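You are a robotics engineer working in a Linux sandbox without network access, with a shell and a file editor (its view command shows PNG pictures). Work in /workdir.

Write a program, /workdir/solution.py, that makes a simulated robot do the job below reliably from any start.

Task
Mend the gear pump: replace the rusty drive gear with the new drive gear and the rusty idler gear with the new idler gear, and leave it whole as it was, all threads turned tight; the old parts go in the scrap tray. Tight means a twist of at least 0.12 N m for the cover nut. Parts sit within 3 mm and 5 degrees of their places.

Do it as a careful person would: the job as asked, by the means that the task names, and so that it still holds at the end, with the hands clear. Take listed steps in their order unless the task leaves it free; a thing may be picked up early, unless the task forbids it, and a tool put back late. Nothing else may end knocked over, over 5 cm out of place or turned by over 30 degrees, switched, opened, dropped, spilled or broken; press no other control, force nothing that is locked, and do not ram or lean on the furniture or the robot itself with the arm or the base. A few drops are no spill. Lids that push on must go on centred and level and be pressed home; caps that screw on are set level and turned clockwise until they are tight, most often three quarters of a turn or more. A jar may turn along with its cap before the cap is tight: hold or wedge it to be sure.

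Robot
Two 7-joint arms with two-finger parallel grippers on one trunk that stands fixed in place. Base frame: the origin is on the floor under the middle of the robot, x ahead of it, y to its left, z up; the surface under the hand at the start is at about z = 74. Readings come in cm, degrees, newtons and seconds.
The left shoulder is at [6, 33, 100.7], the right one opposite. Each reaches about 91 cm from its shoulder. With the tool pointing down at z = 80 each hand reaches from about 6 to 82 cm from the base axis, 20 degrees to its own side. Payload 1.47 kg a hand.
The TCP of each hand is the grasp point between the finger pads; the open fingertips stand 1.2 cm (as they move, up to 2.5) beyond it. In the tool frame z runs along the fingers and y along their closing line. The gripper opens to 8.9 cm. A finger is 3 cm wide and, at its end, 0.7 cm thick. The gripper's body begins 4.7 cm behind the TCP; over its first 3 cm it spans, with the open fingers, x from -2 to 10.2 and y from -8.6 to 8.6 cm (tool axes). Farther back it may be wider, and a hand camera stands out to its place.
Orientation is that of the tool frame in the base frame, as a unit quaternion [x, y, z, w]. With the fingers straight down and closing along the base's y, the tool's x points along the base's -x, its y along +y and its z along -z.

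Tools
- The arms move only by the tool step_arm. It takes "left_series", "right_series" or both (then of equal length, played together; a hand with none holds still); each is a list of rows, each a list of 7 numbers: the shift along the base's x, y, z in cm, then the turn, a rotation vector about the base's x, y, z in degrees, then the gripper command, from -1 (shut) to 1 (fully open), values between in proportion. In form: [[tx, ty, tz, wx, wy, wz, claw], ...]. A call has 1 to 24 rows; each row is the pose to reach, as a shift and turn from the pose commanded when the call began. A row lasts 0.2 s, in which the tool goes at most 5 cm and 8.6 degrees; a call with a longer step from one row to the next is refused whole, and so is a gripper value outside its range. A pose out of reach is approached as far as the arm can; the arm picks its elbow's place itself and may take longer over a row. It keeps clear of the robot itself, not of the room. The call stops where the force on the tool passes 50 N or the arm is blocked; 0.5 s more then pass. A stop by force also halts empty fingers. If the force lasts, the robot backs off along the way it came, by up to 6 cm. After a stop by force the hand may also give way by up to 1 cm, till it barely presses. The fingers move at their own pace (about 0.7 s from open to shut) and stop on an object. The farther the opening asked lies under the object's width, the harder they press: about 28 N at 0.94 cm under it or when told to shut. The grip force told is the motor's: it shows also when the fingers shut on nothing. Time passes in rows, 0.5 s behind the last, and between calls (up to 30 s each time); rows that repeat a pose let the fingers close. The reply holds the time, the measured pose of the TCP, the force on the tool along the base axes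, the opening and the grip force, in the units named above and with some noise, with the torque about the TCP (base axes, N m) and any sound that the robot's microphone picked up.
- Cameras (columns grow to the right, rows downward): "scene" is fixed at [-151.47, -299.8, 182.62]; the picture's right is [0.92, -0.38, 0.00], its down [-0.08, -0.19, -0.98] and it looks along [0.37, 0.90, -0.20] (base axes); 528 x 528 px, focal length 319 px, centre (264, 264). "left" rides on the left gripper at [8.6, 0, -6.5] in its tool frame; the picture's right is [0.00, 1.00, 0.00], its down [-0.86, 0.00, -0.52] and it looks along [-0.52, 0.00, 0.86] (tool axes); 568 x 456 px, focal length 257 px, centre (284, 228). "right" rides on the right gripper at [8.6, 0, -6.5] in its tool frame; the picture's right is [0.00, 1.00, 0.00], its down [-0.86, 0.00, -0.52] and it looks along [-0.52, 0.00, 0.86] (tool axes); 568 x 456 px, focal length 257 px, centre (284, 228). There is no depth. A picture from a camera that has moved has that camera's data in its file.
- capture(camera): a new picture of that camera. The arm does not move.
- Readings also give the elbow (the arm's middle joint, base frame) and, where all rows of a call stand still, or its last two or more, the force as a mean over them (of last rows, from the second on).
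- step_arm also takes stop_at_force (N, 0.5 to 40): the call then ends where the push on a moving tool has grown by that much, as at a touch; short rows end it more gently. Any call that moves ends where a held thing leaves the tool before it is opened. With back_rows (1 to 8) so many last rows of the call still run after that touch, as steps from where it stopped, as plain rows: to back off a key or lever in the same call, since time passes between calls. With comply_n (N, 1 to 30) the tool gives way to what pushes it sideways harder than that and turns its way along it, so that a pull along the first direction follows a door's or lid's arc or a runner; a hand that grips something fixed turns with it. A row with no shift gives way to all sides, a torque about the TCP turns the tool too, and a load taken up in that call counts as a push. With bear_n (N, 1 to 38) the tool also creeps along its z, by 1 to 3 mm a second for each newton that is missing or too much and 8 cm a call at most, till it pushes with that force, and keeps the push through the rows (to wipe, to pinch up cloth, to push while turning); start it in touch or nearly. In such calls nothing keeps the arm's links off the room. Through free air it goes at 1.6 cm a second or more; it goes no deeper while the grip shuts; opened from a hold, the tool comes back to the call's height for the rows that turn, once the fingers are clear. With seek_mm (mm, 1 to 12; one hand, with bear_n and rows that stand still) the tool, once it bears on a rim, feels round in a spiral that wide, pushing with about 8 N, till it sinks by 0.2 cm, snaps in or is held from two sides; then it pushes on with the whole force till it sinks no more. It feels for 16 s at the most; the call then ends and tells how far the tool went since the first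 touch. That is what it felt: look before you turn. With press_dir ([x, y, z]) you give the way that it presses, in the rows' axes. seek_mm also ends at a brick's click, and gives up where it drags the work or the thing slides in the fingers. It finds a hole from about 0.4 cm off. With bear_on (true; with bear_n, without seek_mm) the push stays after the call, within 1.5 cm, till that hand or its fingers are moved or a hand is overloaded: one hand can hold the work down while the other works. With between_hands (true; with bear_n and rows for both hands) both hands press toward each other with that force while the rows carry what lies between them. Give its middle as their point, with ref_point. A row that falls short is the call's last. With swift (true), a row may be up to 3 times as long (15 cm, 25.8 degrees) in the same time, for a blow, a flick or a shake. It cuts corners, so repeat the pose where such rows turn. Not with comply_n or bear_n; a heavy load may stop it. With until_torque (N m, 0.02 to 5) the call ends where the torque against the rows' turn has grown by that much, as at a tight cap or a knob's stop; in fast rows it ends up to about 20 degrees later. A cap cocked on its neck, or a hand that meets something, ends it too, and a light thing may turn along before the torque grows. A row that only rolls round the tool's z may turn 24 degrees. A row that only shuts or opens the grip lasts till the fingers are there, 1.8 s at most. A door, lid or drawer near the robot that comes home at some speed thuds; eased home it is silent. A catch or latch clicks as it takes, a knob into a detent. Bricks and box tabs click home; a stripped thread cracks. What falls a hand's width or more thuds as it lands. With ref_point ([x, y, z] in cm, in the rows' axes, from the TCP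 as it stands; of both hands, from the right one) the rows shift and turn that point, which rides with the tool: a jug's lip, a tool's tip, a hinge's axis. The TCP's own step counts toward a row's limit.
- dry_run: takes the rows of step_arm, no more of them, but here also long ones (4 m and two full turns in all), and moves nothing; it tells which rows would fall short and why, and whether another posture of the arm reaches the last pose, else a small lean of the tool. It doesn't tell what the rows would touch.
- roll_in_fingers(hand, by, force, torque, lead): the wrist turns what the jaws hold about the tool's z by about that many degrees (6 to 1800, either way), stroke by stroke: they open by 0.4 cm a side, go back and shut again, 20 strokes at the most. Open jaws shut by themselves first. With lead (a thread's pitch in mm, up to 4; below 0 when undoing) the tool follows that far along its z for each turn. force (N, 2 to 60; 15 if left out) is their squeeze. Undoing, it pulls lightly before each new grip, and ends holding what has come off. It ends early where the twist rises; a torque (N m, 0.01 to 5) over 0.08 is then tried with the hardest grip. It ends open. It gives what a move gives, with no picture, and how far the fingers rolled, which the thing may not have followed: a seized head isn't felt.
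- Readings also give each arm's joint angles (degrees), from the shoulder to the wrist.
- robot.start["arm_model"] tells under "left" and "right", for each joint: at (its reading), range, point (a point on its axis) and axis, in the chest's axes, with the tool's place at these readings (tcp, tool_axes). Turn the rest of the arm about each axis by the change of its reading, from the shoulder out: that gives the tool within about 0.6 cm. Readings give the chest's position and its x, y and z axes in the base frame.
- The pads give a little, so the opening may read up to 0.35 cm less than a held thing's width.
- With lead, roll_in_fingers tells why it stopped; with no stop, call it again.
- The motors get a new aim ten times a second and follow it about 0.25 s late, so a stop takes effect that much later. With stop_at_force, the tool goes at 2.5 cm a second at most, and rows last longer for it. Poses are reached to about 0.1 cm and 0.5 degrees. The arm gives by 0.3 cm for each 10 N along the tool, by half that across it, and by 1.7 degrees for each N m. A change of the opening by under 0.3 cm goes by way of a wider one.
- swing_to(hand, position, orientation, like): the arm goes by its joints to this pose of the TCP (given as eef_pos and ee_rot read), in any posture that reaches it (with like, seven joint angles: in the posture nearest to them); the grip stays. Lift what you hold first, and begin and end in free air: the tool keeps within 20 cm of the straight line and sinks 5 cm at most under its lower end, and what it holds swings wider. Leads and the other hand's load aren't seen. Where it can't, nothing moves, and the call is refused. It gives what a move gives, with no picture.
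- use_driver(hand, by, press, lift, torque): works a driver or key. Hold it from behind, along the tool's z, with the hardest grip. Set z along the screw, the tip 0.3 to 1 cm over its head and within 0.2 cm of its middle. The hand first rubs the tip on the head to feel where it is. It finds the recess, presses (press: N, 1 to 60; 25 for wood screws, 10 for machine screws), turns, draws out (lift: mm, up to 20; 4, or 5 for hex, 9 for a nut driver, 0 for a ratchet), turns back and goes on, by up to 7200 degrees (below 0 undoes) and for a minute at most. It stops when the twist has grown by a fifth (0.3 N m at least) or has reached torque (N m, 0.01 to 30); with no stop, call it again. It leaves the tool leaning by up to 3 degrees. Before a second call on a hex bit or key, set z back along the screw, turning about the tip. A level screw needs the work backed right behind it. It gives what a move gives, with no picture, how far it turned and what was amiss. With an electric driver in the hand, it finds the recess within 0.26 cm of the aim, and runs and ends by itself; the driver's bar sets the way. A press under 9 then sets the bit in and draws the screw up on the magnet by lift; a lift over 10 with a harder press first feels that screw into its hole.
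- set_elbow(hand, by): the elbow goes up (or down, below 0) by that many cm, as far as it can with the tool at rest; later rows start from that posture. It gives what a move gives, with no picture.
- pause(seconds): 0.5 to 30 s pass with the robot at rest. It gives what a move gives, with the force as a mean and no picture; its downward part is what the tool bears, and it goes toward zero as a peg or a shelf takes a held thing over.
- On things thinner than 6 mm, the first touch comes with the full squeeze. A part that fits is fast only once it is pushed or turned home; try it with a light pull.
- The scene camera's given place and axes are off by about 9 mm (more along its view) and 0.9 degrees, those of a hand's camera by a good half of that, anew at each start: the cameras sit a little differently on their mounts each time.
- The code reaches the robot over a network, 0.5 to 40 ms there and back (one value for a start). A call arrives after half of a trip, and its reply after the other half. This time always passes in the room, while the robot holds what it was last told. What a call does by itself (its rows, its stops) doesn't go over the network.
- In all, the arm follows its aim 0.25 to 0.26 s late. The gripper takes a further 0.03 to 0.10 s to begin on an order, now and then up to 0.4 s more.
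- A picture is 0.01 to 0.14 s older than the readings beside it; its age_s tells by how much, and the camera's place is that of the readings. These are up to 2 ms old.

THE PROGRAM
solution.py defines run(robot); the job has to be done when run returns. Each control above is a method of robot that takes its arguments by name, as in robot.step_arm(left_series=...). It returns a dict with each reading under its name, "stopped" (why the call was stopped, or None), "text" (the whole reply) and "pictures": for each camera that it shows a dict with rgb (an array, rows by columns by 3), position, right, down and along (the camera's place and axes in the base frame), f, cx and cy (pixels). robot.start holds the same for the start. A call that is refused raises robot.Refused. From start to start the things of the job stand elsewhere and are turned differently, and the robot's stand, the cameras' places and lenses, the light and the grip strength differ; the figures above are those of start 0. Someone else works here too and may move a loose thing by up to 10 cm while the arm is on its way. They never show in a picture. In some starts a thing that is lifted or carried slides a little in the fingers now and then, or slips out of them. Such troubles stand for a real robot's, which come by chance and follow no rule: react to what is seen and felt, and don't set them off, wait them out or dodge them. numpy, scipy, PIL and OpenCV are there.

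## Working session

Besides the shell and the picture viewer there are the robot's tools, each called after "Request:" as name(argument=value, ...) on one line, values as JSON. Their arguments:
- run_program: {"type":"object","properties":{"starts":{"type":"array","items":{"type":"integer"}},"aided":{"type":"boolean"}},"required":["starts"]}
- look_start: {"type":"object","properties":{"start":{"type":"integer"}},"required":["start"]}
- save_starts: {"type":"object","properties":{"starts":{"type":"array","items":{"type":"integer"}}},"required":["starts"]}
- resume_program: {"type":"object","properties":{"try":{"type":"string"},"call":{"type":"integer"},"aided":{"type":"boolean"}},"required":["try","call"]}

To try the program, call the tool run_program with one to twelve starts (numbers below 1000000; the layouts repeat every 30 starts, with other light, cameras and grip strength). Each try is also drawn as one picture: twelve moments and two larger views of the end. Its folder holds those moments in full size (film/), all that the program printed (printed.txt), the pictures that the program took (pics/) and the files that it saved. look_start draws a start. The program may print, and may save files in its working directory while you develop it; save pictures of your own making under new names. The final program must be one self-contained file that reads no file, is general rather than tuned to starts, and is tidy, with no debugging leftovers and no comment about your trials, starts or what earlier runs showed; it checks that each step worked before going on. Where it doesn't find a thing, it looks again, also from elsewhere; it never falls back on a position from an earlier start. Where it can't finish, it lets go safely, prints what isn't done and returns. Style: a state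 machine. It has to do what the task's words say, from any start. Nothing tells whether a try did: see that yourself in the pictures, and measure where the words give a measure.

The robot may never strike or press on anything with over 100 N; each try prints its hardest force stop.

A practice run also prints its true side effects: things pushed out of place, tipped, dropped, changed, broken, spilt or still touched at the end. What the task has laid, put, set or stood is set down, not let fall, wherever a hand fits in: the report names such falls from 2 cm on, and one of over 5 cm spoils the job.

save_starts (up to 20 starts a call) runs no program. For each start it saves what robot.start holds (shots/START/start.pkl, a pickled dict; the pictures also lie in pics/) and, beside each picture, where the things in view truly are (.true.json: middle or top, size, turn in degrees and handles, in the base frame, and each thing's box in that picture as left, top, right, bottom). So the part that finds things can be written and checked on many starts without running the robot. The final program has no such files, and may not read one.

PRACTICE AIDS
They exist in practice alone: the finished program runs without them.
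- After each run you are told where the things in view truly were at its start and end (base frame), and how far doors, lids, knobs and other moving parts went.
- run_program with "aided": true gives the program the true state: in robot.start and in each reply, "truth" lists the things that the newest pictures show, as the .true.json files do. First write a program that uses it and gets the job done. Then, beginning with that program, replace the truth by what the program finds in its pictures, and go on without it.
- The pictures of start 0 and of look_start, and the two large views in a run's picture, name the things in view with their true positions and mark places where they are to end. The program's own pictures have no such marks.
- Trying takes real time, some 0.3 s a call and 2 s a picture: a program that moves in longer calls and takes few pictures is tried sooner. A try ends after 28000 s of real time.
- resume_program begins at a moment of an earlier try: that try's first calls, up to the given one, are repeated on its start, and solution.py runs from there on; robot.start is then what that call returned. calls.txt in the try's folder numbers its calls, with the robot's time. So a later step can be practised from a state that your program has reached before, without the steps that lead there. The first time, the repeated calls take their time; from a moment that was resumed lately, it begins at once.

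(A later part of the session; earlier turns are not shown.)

View /workdir/v/lying.png

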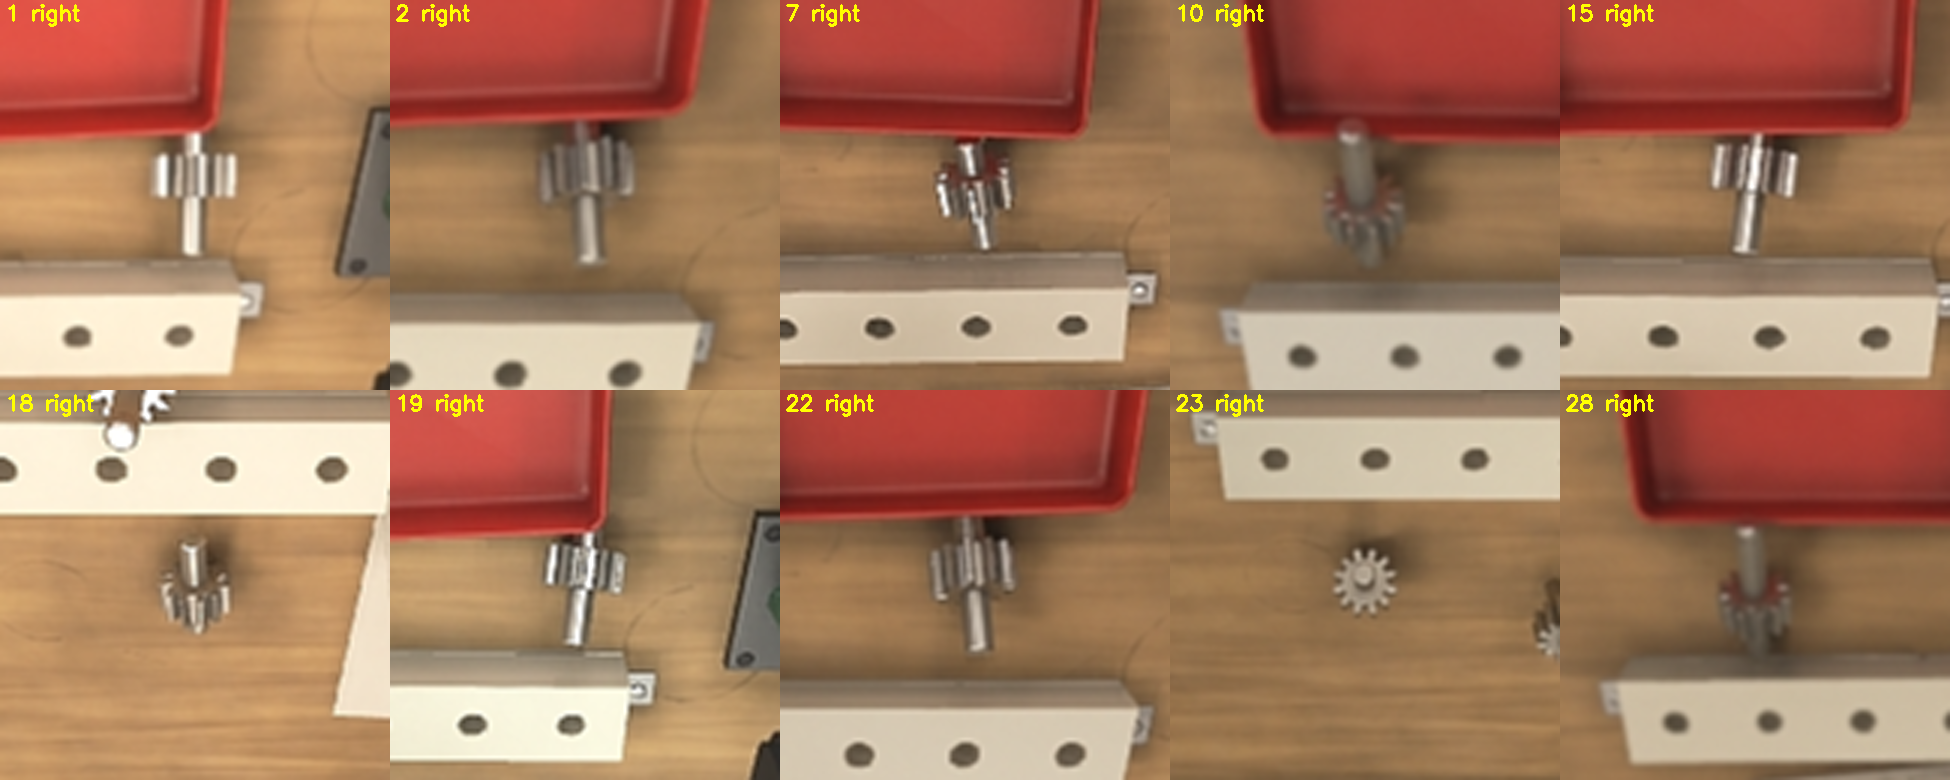

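```bash
cd /workdir; mkdir -p dev; cat > dev/lib0.py <<'E'
import numpy as np, pickle, time, os
from scipy.spatial.transform import Rotation as Rot
DOWN = Rot.from_quat([0,1,0,0])
def ori(yaw=0,pitch=0,roll=0):
    # pitch>0: the fingers lean forward (+x)
    return Rot.from_euler('z',yaw,degrees=True)*Rot.from_euler('y',-pitch,degrees=True)*Rot.from_euler('x',roll,degrees=True)*DOWN
class Arm:
    def __init__(s,robot,hand):
        s.r=robot; s.h=hand; s.last=robot.start; s.grip=1.0; s.shots=[]
        s.sync()
    def sync(s):
        s.cp=s.pos.copy(); s.cR=s.rot
    @property
    def pos(s): return np.array(s.last[s.h+'_eef_pos'],float)
    @property
    def rot(s): return Rot.from_quat(s.last[s.h+'_ee_rot'])
    def brief(s,tag=''):
        l=s.last;h=s.h
        e=(s.rot*s.cR.inv()).as_rotvec(degrees=True)
        print(tag,'t',l['time'],h,l[h+'_eef_pos'],'err',np.round(s.pos-s.cp,2),np.round(e,1),'F',l[h+'_contact_force'],'T',l[h+'_wrist_torque'],'op',l[h+'_opening'],l[h+'_gripper_force'],'j',l[h+'_joint angles'],'stop',l['stopped'],list(l.get('pictures',{})))
    def go(s,p=None,R=None,grip=None,v=4.0,w=8.0,hold=0,**kw):
        p=s.cp if p is None else np.array(p,float); R=s.cR if R is None else R
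        if grip is not None: s.grip=grip
        while True:
            d=p-s.cp; rv=(R*s.cR.inv()).as_rotvec(degrees=True)
            n=max(1,int(np.ceil(np.linalg.norm(d)/v)),int(np.ceil(np.linalg.norm(rv)/w)))
            m=min(n,24-hold)
            rows=[list(d*k/n)+list(rv*k/n)+[s.grip] for k in range(1,m+1)]
            if m==n: rows+=[rows[-1]]*hold
            rows=[[float(x) for x in r] for r in rows]
            s.last=s.r.step_arm(**{s.h+'_series':rows},**kw)
            if s.last['stopped']:
                s.sync(); return s.last
            s.cp=s.cp+d*m/n; s.cR=Rot.from_rotvec(rv*m/n,degrees=True)*s.cR
            if m==n: return s.last
    def shot(s,name,cam=None):
        cam=cam or s.h
        r=s.r.capture(camera=cam)
        d={k:v for k,v in r.items() if k!='pictures'}; d['pic']=r['pictures'][cam]; d['cam']=cam
        pickle.dump(d,open(name+'.pkl','wb'))
        return d
E
cat > dev/e1.py <<'E'
def run(robot):
    L=Arm(robot,'left'); R=Arm(robot,'right')
    t0=time.time()
    r=R.go([36,-35,110]); R.brief('r'); print(r['text']); print(r.keys()); print(time.time()-t0)
    P=np.array([51,3.5,0])
    views=[([0,0,100],0,0),([0,0,92],0,0),([3,0,90],0,0),([-5,0,90],0,20),([0,0,92],90,0),([0,0,92],-90,0),([0,0,92],45,0),([0,0,92],-45,0),([6,0,95],0,-20),([5,0,98],0,45),([10,3,100],0,35),([-8,0,82],0,45)]
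    for i,(d,y,p) in enumerate(views):
        t0=time.time()
        if i==len(views)-1: L.go(P+[-8,0,100],ori(y,p))
        L.go(P+d,ori(y,p)); L.brief(f'v{i}'); t1=time.time()
        s=L.shot(f'v{i}'); print(t1-t0,time.time()-t1, s['time'])
    print(s['text'])
E
cat dev/lib0.py dev/e1.py > solution.py
```

```text
(no output)
```

Request:
run_program(starts=[0])

```text
start 0: the program crashed; ended at 4 s after 3 calls; force stops 0; side effects: none; picture: runs/003_start0/film.png
truly, at the start (base frame, cm): new drive gear middle [67.2, -10.0, 78.7], turned 68.0 degrees; new idler gear middle [64.3, 8.7, 77.4], turned -139.0 degrees; wear plate middle [51.0, 3.5, 80.9], turned -90.0 degrees; pump cover middle [51.0, 3.5, 82.4], turned -90.0 degrees; cover nut middle [51.0, 9.3, 83.7], turned -90.0 degrees; cover nut middle [51.0, -2.3, 83.7], turned -90.0 degrees; rusty drive gear middle [51.0, 5.3, 80.3], turned -90.0 degrees; scrap top [40.0, -22.5, 74.4], turned -90.0 degrees; scrap tray middle [40.0, -22.5, 75.7], turned -90.0 degrees
truly, at the end (base frame, cm): new drive gear middle [67.2, -10.0, 78.7], turned 68.0 degrees; new idler gear middle [64.3, 8.7, 77.4], turned -139.0 degrees; wear plate middle [51.0, 3.5, 80.9], turned -90.0 degrees; pump cover middle [51.0, 3.5, 82.4], turned -90.0 degrees; cover nut middle [51.0, 9.3, 83.7], turned -90.0 degrees; cover nut middle [51.0, -2.3, 83.7], turned -90.0 degrees; rusty drive gear middle [51.0, 5.3, 80.3], turned -90.0 degrees; scrap top [40.0, -22.5, 74.4], turned -90.0 degrees; leaflet middle [81.7, 2.3, 87.3], turned -89.0 degrees; scrap tray middle [40.0, -22.5, 75.7], turned -90.0 degrees
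r t 1.5 right [36.07, -35.03, 109.92] err [ 0.07 -0.03 -0.08] [0.2 0.  0.1] F [0.0, 0.3, 0.1] T [-0.05, -0.04, -0.01] op 8.86 0.0 j [47.5, -43.5, -32.3, 124.5, -21.5, 94.0, -158.9] stop None []
time: 1.5
left_eef_pos: [36.73, 13.67, 111.22]
left_ee_rot: [0.0, 1.0, 0.0, 0.0]
left_contact_force: [0.5, -0.1, 0.6]
left_wrist_torque: [0.02, -0.01, 0.01]
left_opening: 8.89
left_gripper_force: 0.1
left_joint angles: [60.3, -23.6, -21.5, 114.3, -8.4, 87.9, -139.2]
left_elbow: [4.0, 40.49, 129.48]
right_eef_pos: [36.07, -35.03, 109.92]
right_ee_rot: [-0.001, 1.0, 0.002, 0.0]
right_contact_force: [0.0, 0.3, 0.1]
right_wrist_torque: [-0.05, -0.04, -0.01]
right_opening: 8.86
right_gripper_force: 0.0
right_joint angles: [47.5, -43.5, -32.3, 124.5, -21.5, 94.0, -158.9]
right_elbow: [-3.44, -47.21, 125.05]
right joints allow a turn about the tool's z of: [360.0, -80.0]
chest position: [-0.01, 0.01, 100.69]
chest axes: [[1.0, 0.0, 0.0], [0.0, 1.0, -0.0001], [0.0, 0.0001, 1.0]]
dict_keys(['stopped', 'text', 'time', 'left_eef_pos', 'left_ee_rot', 'left_contact_force', 'left_wrist_torque', 'left_opening', 'left_gripper_force', 'left_joint angles', 'left_elbow', 'right_eef_pos', 'right_ee_rot', 'right_contact_force', 'right_wrist_torque', 'right_opening', 'right_gripper_force', 'right_joint angles', 'right_elbow', "right joints allow a turn about the tool's z of", 'chest position', 'chest axes', 'pictures'])
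1.1493935585021973
v0 t 4.0 left [50.91, 3.35, 100.2] err [-0.09 -0.15  0.2 ] [0. 0. 0.] F [0.1, -0.1, 0.5] T [0.06, -0.01, -0.01] op 8.89 0.0 j [57.0, 13.3, -26.6, 96.1, 6.2, 72.0, -150.9] stop None []
Traceback (most recent call last):
  File "solution.py", line 52, in run
    s=L.shot(f'v{i}'); print(t1-t0,time.time()-t1, s['time'])
                                                   ~^^^^^^^^
KeyError: 'time'
```

```bash
cd /workdir; sed -i "s/, s\['time'\])/)/" dev/e1.py; sed -i "s/d\['pic'\]=r/d['last']={k:v for k,v in s.last.items() if k!='pictures'}; d['pic']=r/" dev/lib0.py; cat dev/lib0.py dev/e1.py > solution.py; ls -R runs | head -30; cat runs/003_start0/calls.txt
```

```text
runs:
003_start0

runs/003_start0:
calls.txt
film
film.png
pics
printed.txt
solution.py
v0.pkl

runs/003_start0/film:
00_0s.png
01_0s.png
02_0s.png
03_0s.png
04_0s.png
05_0s.png
06_4s.png
07_4s.png
08_4s.png
09_4s.png
10_4s.png
11_4s.png

runs/003_start0/pics:
000_left.json
000_left.png
000_right.json
1 1.5 s step_arm
2 4.0 s step_arm
3 4.0 s capture
```

Request:
run_program(starts=[0])

```text
start 0: the program ran to its end; ended at 32 s after 26 calls; force stops 0; side effects: none; picture: runs/004_start0/film.png
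truly, at the start (base frame, cm): new drive gear middle [67.2, -10.0, 78.7], turned 68.0 degrees; new idler gear middle [64.3, 8.7, 77.4], turned -139.0 degrees; wear plate middle [51.0, 3.5, 80.9], turned -90.0 degrees; pump cover middle [51.0, 3.5, 82.4], turned -90.0 degrees; cover nut middle [51.0, 9.3, 83.7], turned -90.0 degrees; cover nut middle [51.0, -2.3, 83.7], turned -90.0 degrees; rusty drive gear middle [51.0, 5.3, 80.3], turned -90.0 degrees; scrap top [40.0, -22.5, 74.4], turned -90.0 degrees; scrap tray middle [40.0, -22.5, 75.7], turned -90.0 degrees
truly, at the end (base frame, cm): new drive gear middle [67.2, -10.0, 78.7], turned 68.0 degrees; new idler gear middle [64.3, 8.7, 77.4], turned -139.0 degrees; wear plate middle [51.0, 3.5, 80.9], turned -90.0 degrees; pump cover middle [51.0, 3.5, 82.4], turned -90.0 degrees; cover nut middle [51.0, 9.3, 83.7], turned -90.0 degrees; cover nut middle [51.0, -2.3, 83.7], turned -90.0 degrees; rusty drive gear middle [51.0, 5.3, 80.3], turned -90.0 degrees; scrap top [40.0, -22.5, 74.4], turned -90.0 degrees; scrap tray middle [40.0, -22.5, 75.7], turned -90.0 degrees; leaflet middle [81.7, 2.3, 87.3], turned -89.0 degrees
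r [-0.11 -0.1   0.03] [0.1 0.1 0.1] F [0.4, -0.4, -0.1] T [0.02, -0.01, 0.01] op 8.89 0.0 j [55.5, 16.7, -24.5, 105.3, 7.9, 59.7, -152.0] stop None []
1.0124924182891846 1.1090264320373535
v2 t 6.0 left [53.83, 3.43, 89.97] err [-0.17 -0.07 -0.03] [0.  0.1 0.1] F [-0.3, 0.7, 0.2] T [-0.01, -0.01, -0.01] op 8.89 0.1 j [54.6, 23.3, -26.5, 100.4, 11.9, 59.2, -156.1] stop None []
0.6088583469390869 0.7017970085144043
v3 t 7.9 left [46.05, 3.47, 89.86] err [ 0.05 -0.03 -0.14] [0.1 0.1 0.2] F [0.4, -0.5, 0.4] T [-0.01, 0.0, 0.03] op 8.89 0.1 j [69.9, 2.0, -30.3, 132.2, -22.1, 32.6, -122.8] stop None []
1.6240298748016357 1.2141785621643066
v4 t 11.6 left [51.03, 3.46, 92.02] err [ 0.03 -0.04  0.02] [-0.1  0.1  0.2] F [-0.2, -0.3, -0.1] T [0.02, -0.01, 0.01] op 8.89 0.0 j [64.4, 18.4, -34.9, 105.1, 12.2, 60.2, -65.0] stop None []
2.7918803691864014 1.2588393688201904
v5 t 16.7 left [51.02, 3.55, 92.04] err [0.02 0.05 0.04] [-0.2  0.  17.2] F [0.1, 1.0, -0.3] T [-0.05, -0.02, 0.0] op 8.89 0.0 j [-22.3, 90.8, 114.1, 99.1, -86.8, 113.7, -175.4] stop None []
3.5602757930755615 1.2424027919769287
v6 t 20.8 left [50.94, 3.4, 92.01] err [-0.06 -0.1   0.01] [ 0.2 -0.1 17.4] F [0.3, -0.7, 0.7] T [-0.04, 0.01, -0.03] op 8.89 0.0 j [-22.9, 88.4, 112.1, 99.0, -84.8, 111.6, -40.3] stop None []
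2.5920028686523438 0.9108121395111084
v7 t 23.7 left [50.96, 3.46, 92.05] err [-0.04 -0.04  0.05] [-0.2  0.1 17.2] F [-0.3, 0.9, -0.4] T [0.02, -0.03, 0.0] op 8.89 0.0 j [-22.7, 89.6, 113.1, 99.0, -85.7, 112.6, -130.3] stop None []
2.195333242416382 1.2684707641601562
v8 t 25.7 left [56.9, 3.47, 95.03] err [-0.1  -0.03  0.03] [ 5.7  0.3 16.3] F [-0.3, -0.2, -0.2] T [0.05, -0.01, 0.05] op 8.89 0.0 j [-2.0, 79.9, 109.7, 50.0, -76.4, 123.6, -105.2] stop None []
1.3523845672607422 0.8710927963256836
v9 t 28.0 left [55.96, 3.41, 97.97] err [-0.04 -0.09 -0.03] [-12.3   0.2  12.2] F [-0.9, 0.1, 0.1] T [-0.04, -0.04, 0.0] op 8.89 0.2 j [-34.0, 79.6, 107.7, 123.7, -116.6, 98.0, -76.8] stop None []
1.8327221870422363 1.4807391166687012
v10 t 28.9 left [61.06, 6.28, 99.9] err [ 0.06 -0.22 -0.1 ] [-10.   0.  14.] F [0.4, 0.8, 0.2] T [0.0, 0.03, 0.01] op 8.89 0.1 j [-32.7, 80.7, 110.9, 109.7, -108.5, 98.0, -89.4] stop None []
0.7679798603057861 1.1811139583587646
v11 t 32.1 left [43.09, 3.26, 81.95] err [ 0.09 -0.24 -0.05] [-12.3   0.1  12.2] F [0.7, 0.2, -0.2] T [0.02, 0.02, 0.01] op 8.89 0.1 j [-34.0, 79.7, 89.5, 145.9, -126.2, 98.5, -51.2] stop None []
3.2699790000915527 0.9219095706939697
taken
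```

```bash
cd /workdir; cat > dev/mont.py <<'E'
import sys,pickle,numpy as np,cv2,glob
# mont.py out cols scale files...
out,cols,sc=sys.argv[1],int(sys.argv[2]),float(sys.argv[3])
ims=[]
for f in sys.argv[4:]:
    if f.endswith('pkl'): im=pickle.load(open(f,'rb'))['pic']['rgb'][:,:,::-1].copy()
    else: im=cv2.imread(f)
    im=cv2.resize(im,None,fx=sc,fy=sc,interpolation=cv2.INTER_CUBIC if sc>=1 else cv2.INTER_AREA)
    cv2.putText(im,f.split('/')[-1][:-4],(5,18),0,0.6,(0,255,255),2)
    ims.append(im)
H=max(i.shape[0] for i in ims);W=max(i.shape[1] for i in ims)
ims=[cv2.copyMakeBorder(i,0,H-i.shape[0],0,W-i.shape[1],0) for i in ims]
while len(ims)%cols: ims.append(ims[0]*0)
cv2.imwrite(out,np.vstack([np.hstack(ims[i:i+cols]) for i in range(0,len(ims),cols)]))
E
python3 dev/mont.py v/a.png 3 1.1 runs/004_start0/v{1,3,4,5,6,8,9,10,11}.pkl
```

```text
(no output)
```

View /workdir/v/a.png

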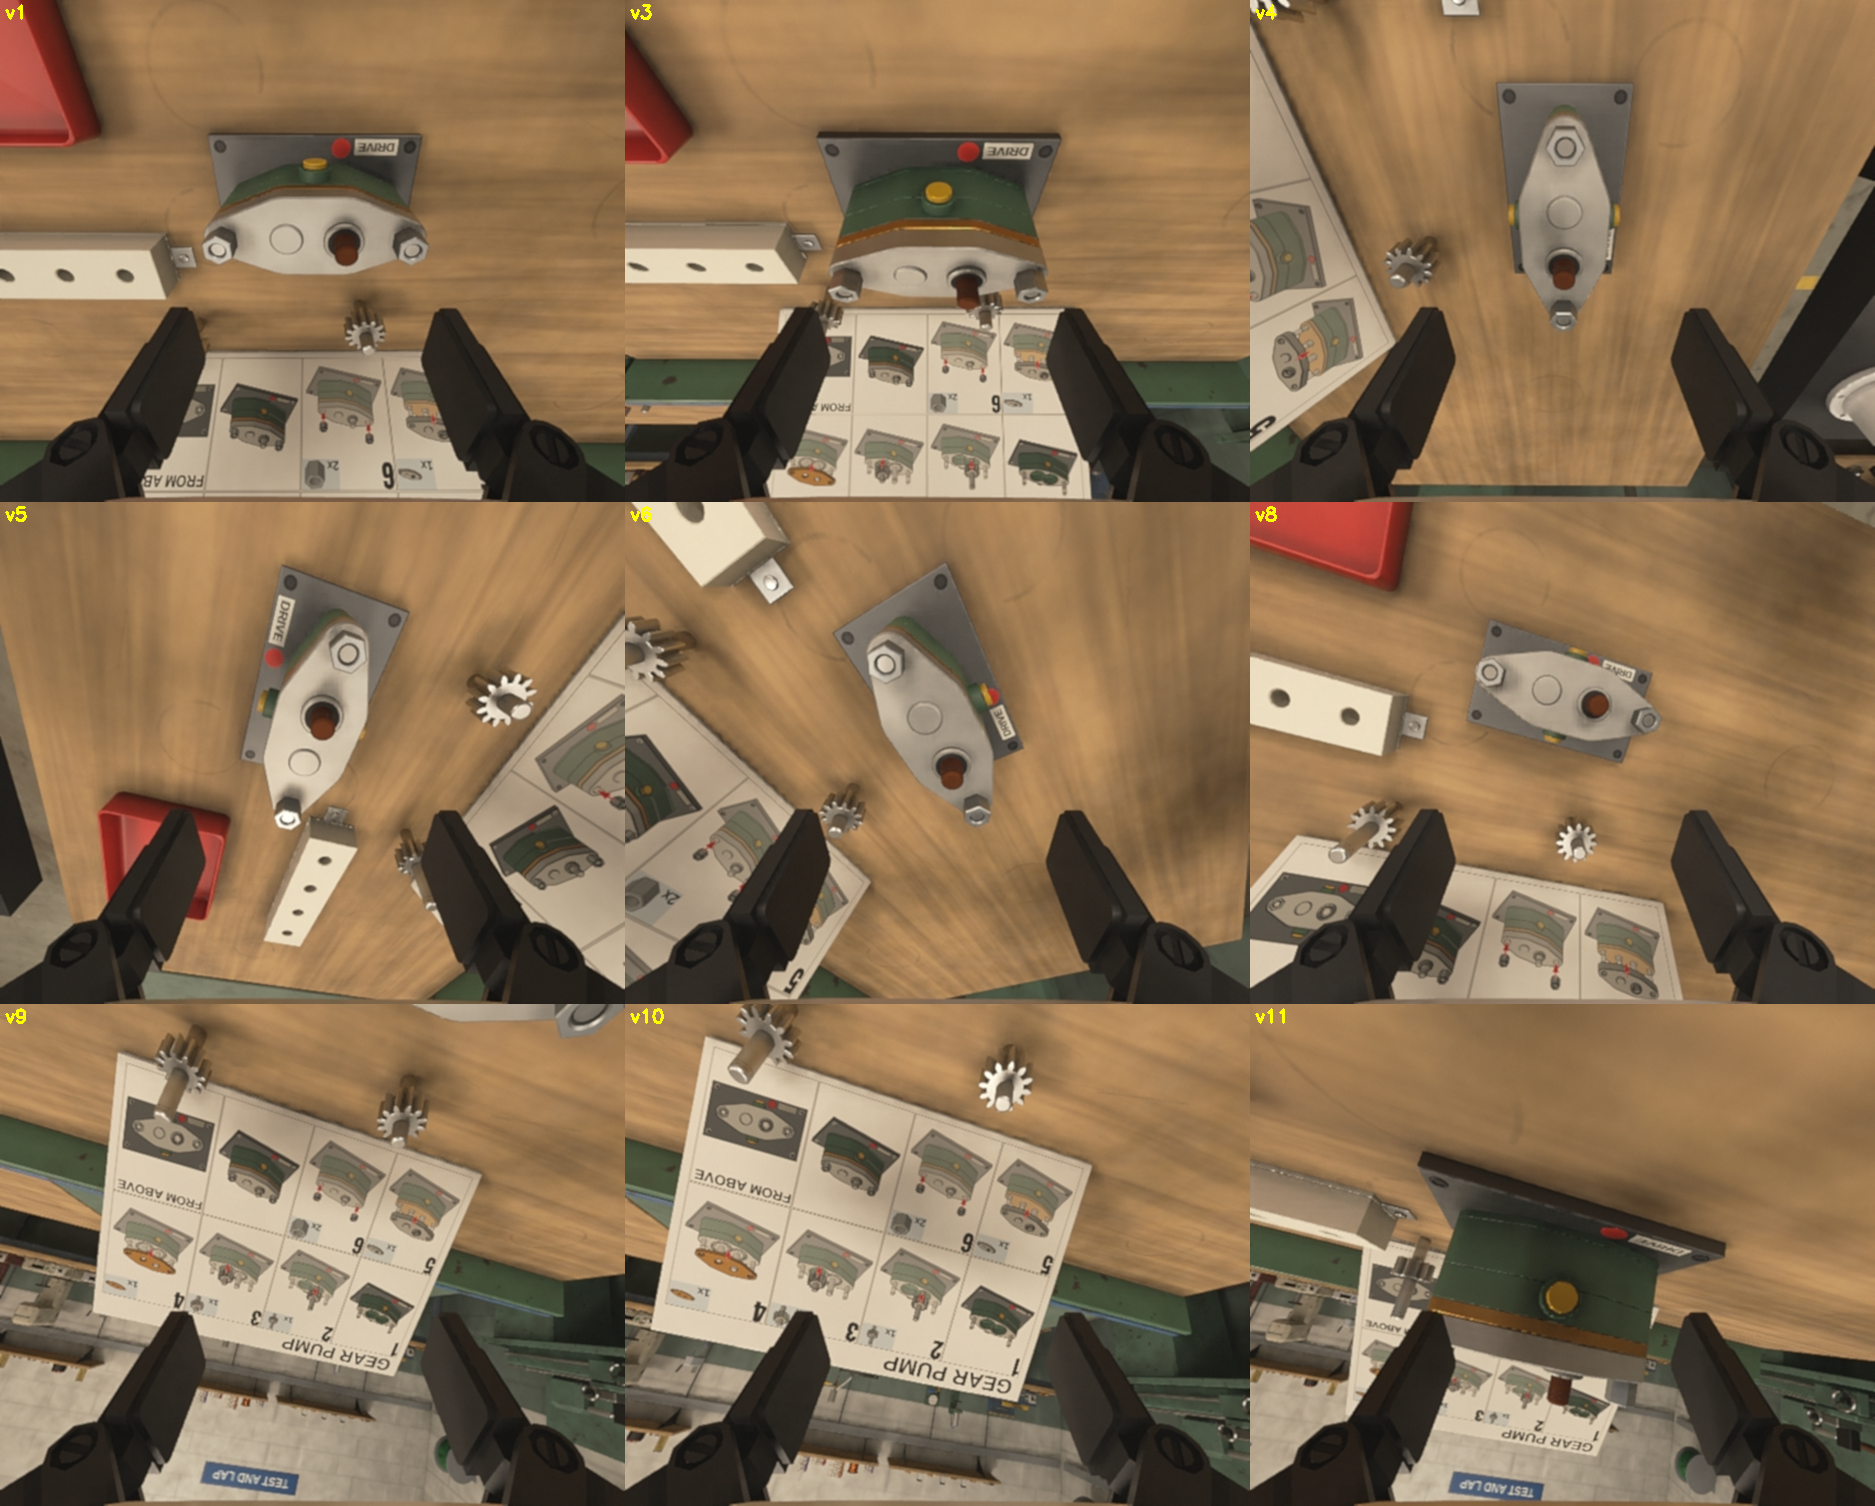

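```bash
cd /workdir; python3 -c "
import pickle,cv2,numpy as np
im=pickle.load(open('runs/004_start0/v10.pkl','rb'))['pic']['rgb'][:,:,::-1]
src=np.float32([[360,355],[25,295],[72,30],[424,146]]);dst=np.float32([[0,0],[1600,0],[1600,1100],[0,1100]])
cv2.imwrite('v/a.png',cv2.warpPerspective(im,cv2.getPerspectiveTransform(src,dst),(1600,1100),flags=cv2.INTER_CUBIC))
"; cat runs/004_start0/printed.txt | head -30 | tail -8; python3 -c "
import json
for s in range(30):
  for c in ['left','right','scene']:
    for t in json.load(open(f'shots/{s}/pics/000_{c}.true.json'))['things']:
      if t['name']=='leaflet': print(s,t)
"
```

```text
1.38847017288208
v0 t 4.0 left [50.91, 3.35, 100.2] err [-0.09 -0.15  0.2 ] [0. 0. 0.] F [0.1, -0.1, 0.5] T [0.06, -0.01, -0.01] op 8.89 0.0 j [57.0, 13.3, -26.6, 96.1, 6.2, 72.0, -150.9] stop None []
1.6183335781097412 1.0624196529388428
v1 t 5.1 left [50.89, 3.4, 92.03] err [-0.11 -0.1   0.03] [0.1 0.1 0.1] F [0.4, -0.4, -0.1] T [0.02, -0.01, 0.01] op 8.89 0.0 j [55.5, 16.7, -24.5, 105.3, 7.9, 59.7, -152.0] stop None []
1.0124924182891846 1.1090264320373535
v2 t 6.0 left [53.83, 3.43, 89.97] err [-0.17 -0.07 -0.03] [0.  0.1 0.1] F [-0.3, 0.7, 0.2] T [-0.01, -0.01, -0.01] op 8.89 0.1 j [54.6, 23.3, -26.5, 100.4, 11.9, 59.2, -156.1] stop None []
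0.6088583469390869 0.7017970085144043
v3 t 7.9 left [46.05, 3.47, 89.86] err [ 0.05 -0.03 -0.14] [0.1 0.1 0.2] F [0.4, -0.5, 0.4] T [-0.01, 0.0, 0.03] op 8.89 0.1 j [69.9, 2.0, -30.3, 132.2, -22.1, 32.6, -122.8] stop None []
3 {'name': 'leaflet', 'centre': [80.2, 7.2, 87.3], 'size': [42.0, 19.3, 26.5], 'yaw': -96.0, 'tilt': 0, 'foot_top_z': [74.0, 100.5], 'box': [84, 275, 328, 456]}
3 {'name': 'leaflet', 'centre': [80.2, 7.2, 87.3], 'size': [42.0, 19.3, 26.5], 'yaw': -96.0, 'tilt': 0, 'foot_top_z': [74.0, 100.5], 'box': [283, 262, 561, 427]}
3 {'name': 'leaflet', 'centre': [80.2, 7.2, 87.3], 'size': [42.0, 19.3, 26.5], 'yaw': -96.0, 'tilt': 0, 'foot_top_z': [74.0, 100.5], 'box': [160, 142, 273, 223]}
6 {'name': 'leaflet', 'centre': [75.8, 9.1, 87.3], 'size': [42.0, 19.3, 26.5], 'yaw': -76.0, 'tilt': 0, 'foot_top_z': [74.0, 100.5], 'box': [97, 250, 317, 455]}
6 {'name': 'leaflet', 'centre': [75.8, 9.1, 87.3], 'size': [42.0, 19.3, 26.5], 'yaw': -76.0, 'tilt': 0, 'foot_top_z': [74.0, 100.5], 'box': [273, 240, 568, 446]}
6 {'name': 'leaflet', 'centre': [75.8, 9.1, 87.3], 'size': [42.0, 19.3, 26.5], 'yaw': -76.0, 'tilt': 0, 'foot_top_z': [74.0, 100.5], 'box': [297, 266, 325, 294]}
10 {'name': 'leaflet', 'centre': [77.0, -3.8, 87.3], 'size': [42.0, 19.3, 26.5], 'yaw': -71.0, 'tilt': 0, 'foot_top_z': [74.0, 100.5], 'box': [90, 259, 294, 456]}
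10 {'name': 'leaflet', 'centre': [77.0, -3.8, 87.3], 'size': [42.0, 19.3, 26.5], 'yaw': -71.0, 'tilt': 0, 'foot_top_z': [74.0, 100.5], 'box': [231, 242, 541, 451]}
10 {'name': 'leaflet', 'centre': [77.0, -3.8, 87.3], 'size': [42.0, 19.3, 26.5], 'yaw': -71.0, 'tilt': 0, 'foot_top_z': [74.0, 100.5], 'box': [287, 275, 314, 305]}
13 {'name': 'leaflet', 'centre': [71.2, 4.9, 87.3], 'size': [42.0, 19.3, 26.5], 'yaw': -80.0, 'tilt': 0, 'foot_top_z': [74.0, 100.5], 'box': [151, 239, 397, 433]}
13 {'name': 'leaflet', 'centre': [71.2, 4.9, 87.3], 'size': [42.0, 19.3, 26.5], 'yaw': -80.0, 'tilt': 0, 'foot_top_z': [74.0, 100.5], 'box': [310, 240, 568, 456]}
13 {'name': 'leaflet', 'centre': [71.2, 4.9, 87.3], 'size': [42.0, 19.3, 26.5], 'yaw': -80.0, 'tilt': 0, 'foot_top_z': [74.0, 100.5], 'box': [323, 256, 359, 287]}
16 {'name': 'leaflet', 'centre': [74.1, 10.1, 87.3], 'size': [42.0, 19.3, 26.5], 'yaw': -92.0, 'tilt': 0, 'foot_top_z': [74.0, 100.5], 'box': [129, 273, 405, 456]}
16 {'name': 'leaflet', 'centre': [74.1, 10.1, 87.3], 'size': [42.0, 19.3, 26.5], 'yaw': -92.0, 'tilt': 0, 'foot_top_z': [74.0, 100.5], 'box': [297, 270, 568, 456]}
16 {'name': 'leaflet', 'centre': [74.1, 10.1, 87.3], 'size': [42.0, 19.3, 26.5], 'yaw': -92.0, 'tilt': 0, 'foot_top_z': [74.0, 100.5], 'box': [298, 275, 327, 304]}
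18 {'name': 'leaflet', 'centre': [72.5, 14.9, 87.3], 'size': [42.0, 19.3, 26.5], 'yaw': -94.0, 'tilt': 0, 'foot_top_z': [74.0, 100.5], 'box': [164, 261, 423, 451]}
18 {'name': 'leaflet', 'centre': [72.5, 14.9, 87.3], 'size': [42.0, 19.3, 26.5], 'yaw': -94.0, 'tilt': 0, 'foot_top_z': [74.0, 100.5], 'box': [324, 250, 568, 456]}
18 {'name': 'leaflet', 'centre': [72.5, 14.9, 87.3], 'size': [42.0, 19.3, 26.5], 'yaw': -94.0, 'tilt': 0, 'foot_top_z': [74.0, 100.5], 'box': [114, 172, 240, 258]}
21 {'name': 'leaflet', 'centre': [81.2, 13.2, 87.3], 'size': [42.0, 19.3, 26.5], 'yaw': -80.0, 'tilt': 0, 'foot_top_z': [74.0, 100.5], 'box': [128, 285, 412, 456]}
21 {'name': 'leaflet', 'centre': [81.2, 13.2, 87.3], 'size': [42.0, 19.3, 26.5], 'yaw': -80.0, 'tilt': 0, 'foot_top_z': [74.0, 100.5], 'box': [309, 284, 568, 448]}
21 {'name': 'leaflet', 'centre': [81.2, 13.2, 87.3], 'size': [42.0, 19.3, 26.5], 'yaw': -80.0, 'tilt': 0, 'foot_top_z': [74.0, 100.5], 'box': [313, 263, 340, 293]}
28 {'name': 'leaflet', 'centre': [66.9, -10.5, 87.3], 'size': [42.0, 19.3, 26.5], 'yaw': -84.0, 'tilt': 0, 'foot_top_z': [74.0, 100.5], 'box': [49, 224, 338, 435]}
28 {'name': 'leaflet', 'centre': [66.9, -10.5, 87.3], 'size': [42.0, 19.3, 26.5], 'yaw': -84.0, 'tilt': 0, 'foot_top_z': [74.0, 100.5], 'box': [246, 225, 550, 433]}
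28 {'name': 'leaflet', 'centre': [66.9, -10.5, 87.3], 'size': [42.0, 19.3, 26.5], 'yaw': -84.0, 'tilt': 0, 'foot_top_z': [74.0, 100.5], 'box': [326, 267, 366, 301]}
```

View /workdir/v/a.png

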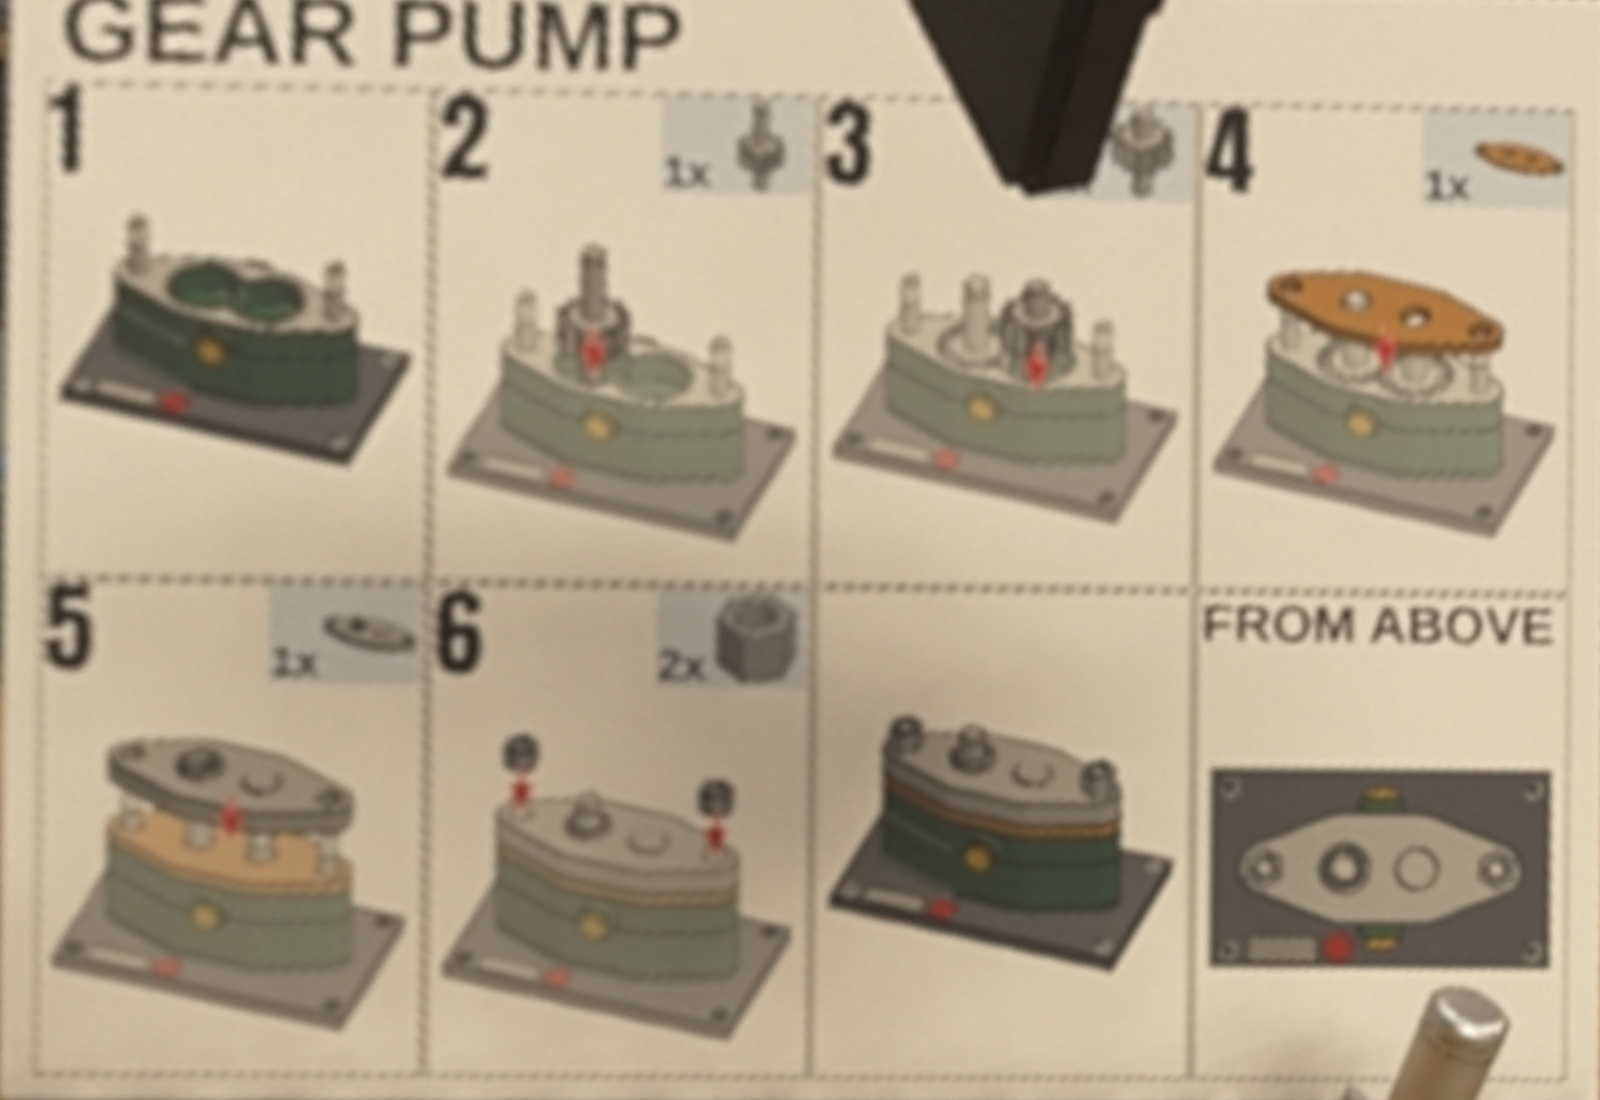

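```bash
cd /workdir; cat > dev/ba.py <<'E'
import pickle,numpy as np,cv2,sys,glob
from scipy.spatial.transform import Rotation as Rot
from scipy.optimize import least_squares
def load(fs): return [pickle.load(open(f,'rb')) for f in fs]
def camR(p): 
    M=np.array([p['right'],p['down'],p['along']]).T
    return Rot.from_matrix(M).as_matrix()
def ba(S,verbose=True,free=8):
    sift=cv2.SIFT_create(3000,contrastThreshold=0.015)
    F=[]
    for s in S:
        g=cv2.cvtColor(s['pic']['rgb'],cv2.COLOR_RGB2GRAY)
        m=np.full(g.shape,255,np.uint8); 
        dark=cv2.dilate(((cv2.blur(g,(9,9))<45)&(np.arange(g.shape[0])[:,None]>265)).astype(np.uint8),np.ones((15,15)))
        m[dark>0]=0; m[440:]=0
        k,d=sift.detectAndCompute(g,m); F.append((np.array([q.pt for q in k])-0.25,d))
    A=[];
    for i in range(len(S)):
        for j in range(i+1,len(S)):
            for a,b in cv2.BFMatcher().knnMatch(F[i][1],F[j][1],k=2):
                if a.distance<0.7*b.distance: A.append((i,j,*F[i][0][a.queryIdx],*F[j][0][a.trainIdx]))
    A=np.array(A); I=A[:,0].astype(int);J=A[:,1].astype(int)
    Rs=np.array([camR(s['pic']) for s in S]);Ps=np.array([s['pic']['position'] for s in S])
    def res(x):
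        x=np.r_[x,np.zeros(10-len(x))]
        R=Rs@Rot.from_rotvec(x[3:6],degrees=True).as_matrix(); P=Ps+Rs@x[:3]
        f=256.6+x[6]
        def ray(uv,K):
            n=(uv+0.5-[284+x[8],228+x[9]])/f; n=n*(1+x[7]*(n**2).sum(1,keepdims=True))
            d=np.einsum('nij,nj->ni',R[K],np.c_[n,np.ones(len(n))]); return d/np.linalg.norm(d,axis=1,keepdims=True)
        a=ray(A[:,2:4],I);b=ray(A[:,4:6],J);t=P[J]-P[I];t/=np.linalg.norm(t,axis=1,keepdims=True)
        e=(np.cross(a,b)*t).sum(1)
        return 256*e/np.sqrt((np.cross(t,a)**2).sum(1)+(np.cross(t,b)**2).sum(1))
    x=np.zeros(free)
    for sc in [3,1,0.3]:
        o=least_squares(res,x,loss='cauchy',f_scale=sc); x=o.x
    r=res(x); ok=abs(r)<1
    if verbose: print(free,len(A),ok.sum(),'med',np.median(abs(r[ok])).round(3),x.round(3),'sd',(0.25*np.sqrt(np.diag(np.linalg.inv(o.jac.T@o.jac)))).round(3))
    return x
if __name__=='__main__':
    S=load(sys.argv[1:])
    for fr in (6,7,8,10): ba(S,free=fr)
E
python3 dev/ba.py runs/004_start0/v*.pkl; python3 - <<'E'
import pickle,numpy as np,glob
from scipy.spatial.transform import Rotation as Rot
for i in range(12):
    s=pickle.load(open(f'/workdir/runs/004_start0/v{i}.pkl','rb')); p=s['pic']; l=s['last']
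    R=Rot.from_quat(l['left_ee_rot']).as_matrix()
    print((R.T@(p['position']-np.array(l['left_eef_pos']))).round(3),(R.T@p['along']).round(4),(R.T@p['right']).round(4),p['age_s'])
E
```

```text
6 5385 3323 med 0.131 [-0.005  0.096 -0.139 -0.143 -0.113 -0.248] sd [0.006 0.01  0.005 0.013 0.01  0.007]
7 5385 3324 med 0.131 [-0.005  0.091 -0.186 -0.161 -0.113 -0.25   0.416] sd [0.006 0.01  0.016 0.014 0.01  0.007 0.134]
8 5385 3325 med 0.132 [-0.006  0.09  -0.196 -0.153 -0.112 -0.247  0.413 -0.001] sd [0.006 0.01  0.015 0.014 0.01  0.007 0.129 0.   ]
10 5385 3327 med 0.131 [ 0.017  0.08  -0.178 -0.131 -0.069 -0.255  0.233 -0.001  0.466 -0.198] sd [0.007 0.012 0.015 0.02  0.014 0.007 0.13  0.    0.091 0.142]
[ 8.63 -0.01 -6.53] [-5.173e-01 -8.000e-04  8.558e-01] [3.0e-04 1.0e+00 1.1e-03] 0.043
[ 8.673  0.    -6.523] [-0.5176 -0.0021  0.8556] [-0.0016  1.      0.0015] 0.028
[ 8.653 -0.043 -6.533] [-5.172e-01 -8.000e-04  8.559e-01] [-1.5e-03  1.0e+00  1.0e-04] 0.022
[ 8.61  -0.022 -6.503] [-5.164e-01 -6.000e-04  8.562e-01] [-6.e-04  1.e+00  4.e-04] 0.02
[ 8.639 -0.026 -6.518] [-5.158e-01 -1.000e-04  8.568e-01] [-0.e+00  1.e+00 -1.e-04] 0.026
[ 8.616 -0.055 -6.514] [-0.5178  0.      0.8556] [5.e-04 1.e+00 3.e-04] 0.032
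[ 8.659e+00  7.000e-03 -6.524e+00] [-0.5172 -0.0017  0.8559] [-1.8000e-03  1.0001e+00  9.0000e-04] 0.03
[ 8.644 -0.082 -6.528] [-5.169e-01  4.000e-04  8.561e-01] [1.1e-03 1.0e+00 3.0e-04] 0.04
[ 8.675 -0.03  -6.507] [-5.162e-01  1.000e-04  8.565e-01] [-1.2e-03  1.0e+00 -8.0e-04] 0.045
[ 8.615 -0.034 -6.543] [-0.5163 -0.      0.8564] [-5.e-04  1.e+00 -3.e-04] 0.028
[ 8.63  -0.04  -6.524] [-5.170e-01 -1.000e-04  8.559e-01] [5.e-04 1.e+00 4.e-04] 0.039
[ 8.624 -0.01  -6.545] [-5.169e-01 -4.000e-04  8.560e-01] [-1.1e-03  1.0e+00 -2.0e-04] 0.03
```

```bash
cd /workdir; cat > dev/lib0.py <<'E'
import numpy as np, pickle, time, os
from scipy.spatial.transform import Rotation as Rot
DOWN = Rot.from_quat([0,1,0,0])
def ori(yaw=0,pitch=0,roll=0):
    # pitch>0: the fingers lean forward (+x)
    return Rot.from_euler('z',yaw,degrees=True)*Rot.from_euler('y',-pitch,degrees=True)*Rot.from_euler('x',roll,degrees=True)*DOWN
def gw(w): return float(np.clip(w/8.9*2-1,-1,1))
def extra(r):
    keys=('time','left_e','left_c','left_w','left_o','left_g','left_j','right_e','right_c','right_w','right_o','right_g','right_j','chest','left joints','right joints')
    return ' | '.join(l for l in r['text'].split('\n') if not l.startswith(keys))
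class Arm:
    def __init__(s,robot,hand,grip=1.0):
        s.r=robot; s.h=hand; s.last=robot.start; s.grip=grip
        s.cp=s.pos; s.cR=s.rot
    @property
    def pos(s): return np.array(s.last[s.h+'_eef_pos'],float)
    @property
    def rot(s): return Rot.from_quat(s.last[s.h+'_ee_rot'])
    def brief(s,tag=''):
        l=s.last;h=s.h
        e=(s.rot*s.cR.inv()).as_rotvec(degrees=True)
        print(tag,'t',l['time'],l[h+'_eef_pos'],'err',np.round(s.pos-s.cp,2),np.round(e,1),'F',l[h+'_contact_force'],'T',l[h+'_wrist_torque'],'op',l[h+'_opening'],l[h+'_gripper_force'],'j7',l[h+'_joint angles'][6],'stop',l['stopped'],extra(l))
    def truth(s,*names):
        for t in s.lt:
            if any(n in t['name'] for n in names): print('   T',t['name'],t.get('centre'),t.get('yaw'),t.get('tilt'))
    def rows(s,rows,**kw):
        s.last=s.r.step_arm(**{s.h+'_series':[[float(x) for x in r] for r in rows]},**kw); return s.last
    def rel(s,d=(0,0,0),rv=(0,0,0),grip=None,v=4.0,w=8.0,hold=0,**kw):
        if grip is not None: s.grip=grip
        d=np.array(d,float);rv=np.array(rv,float)
        n=max(1,int(np.ceil(np.linalg.norm(d)/v)),int(np.ceil(np.linalg.norm(rv)/w)))
        while n>0:
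            m=min(n,24-hold)
            rows=[list(d*k/n)+list(rv*k/n)+[s.grip] for k in range(1,m+1)]
            if m==n: rows+=[rows[-1]]*hold
            s.rows(rows,**kw)
            if s.last['stopped']: break
            d=d*(n-m)/n; rv=rv*(n-m)/n; n-=m
        return s.last
    def go(s,p=None,R=None,fix=0,**kw):
        s.cp=s.cp if p is None else np.array(p,float); s.cR=s.cR if R is None else R
        s.rel(s.cp-s.pos,(s.cR*s.rot.inv()).as_rotvec(degrees=True),**kw)
        for i in range(fix):
            s.rel(s.cp-s.pos,(s.cR*s.rot.inv()).as_rotvec(degrees=True))
    def call(s,name,**kw):
        s.last=getattr(s.r,name)(**kw); return s.last
    def shot(s,name,cam=None):
        cam=cam or s.h
        r=s.r.capture(camera=cam)
        s.lt=r.get('truth',[])
        d={k:v for k,v in r.items() if k!='pictures'}; d['last']={k:v for k,v in s.last.items() if k!='pictures'}; d['pic']=r['pictures'][cam]; d['cam']=cam
        pickle.dump(d,open(name+'.pkl','wb'))
        return d
E
cat > dev/e2.py <<'E'
def run(robot):
    L=Arm(robot,'left'); R=Arm(robot,'right')
    R.go([36,-35,110])
    L.go([45,25,90],ori(0)); L.brief('a')
    for i in range(3): L.call('pause',seconds=0.5); L.brief('p')
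    for i in range(3): L.go(); L.brief('fix')
    for d in [(0.05,0,0),(0.05,0,0),(-0.05,0,0),(0,0.05,0),(0,-0.05,0),(0,0,0.05),(0,0,-0.05)]:
        L.rel(d); L.brief(str(d))
    for w in [8.9,6,4,2,1.2,0]:
        L.go([45,25,77.5],grip=gw(w),hold=3); L.brief(f'w{w}'); L.shot(f'f{w}')
        L.rel([0,0,-3],v=0.15,stop_at_force=4); L.brief('  touch')
        L.call('pause',seconds=0.5); L.brief('  p')
    L.go([45,25,92],grip=1)
    for i,(p,y,t) in enumerate([([60,8.7,88],0,0),([62,8.7,88],90,0),([64,9,88],135,0),([64.3,12,81],-20+0,0)][:3]):
        L.go(p,ori(y,t)); L.brief('g'); L.shot(f'g{i}')
    L.go([51,-2.3,92],ori(90),grip=gw(3),fix=1); L.shot('n0')
    L.go([51,-2.3,85.6],fix=1); L.brief('at nut'); L.shot('n1'); L.truth('nut')
    for k in range(4):
        L.call('roll_in_fingers',hand='left',by=-720,force=30,lead=-1.5); L.brief('roll'); L.shot(f'r{k}'); L.truth('nut')
        if L.last['left_gripper_force']>5: break
E
cat dev/lib0.py dev/e2.py > solution.py
```

```text
(no output)
```

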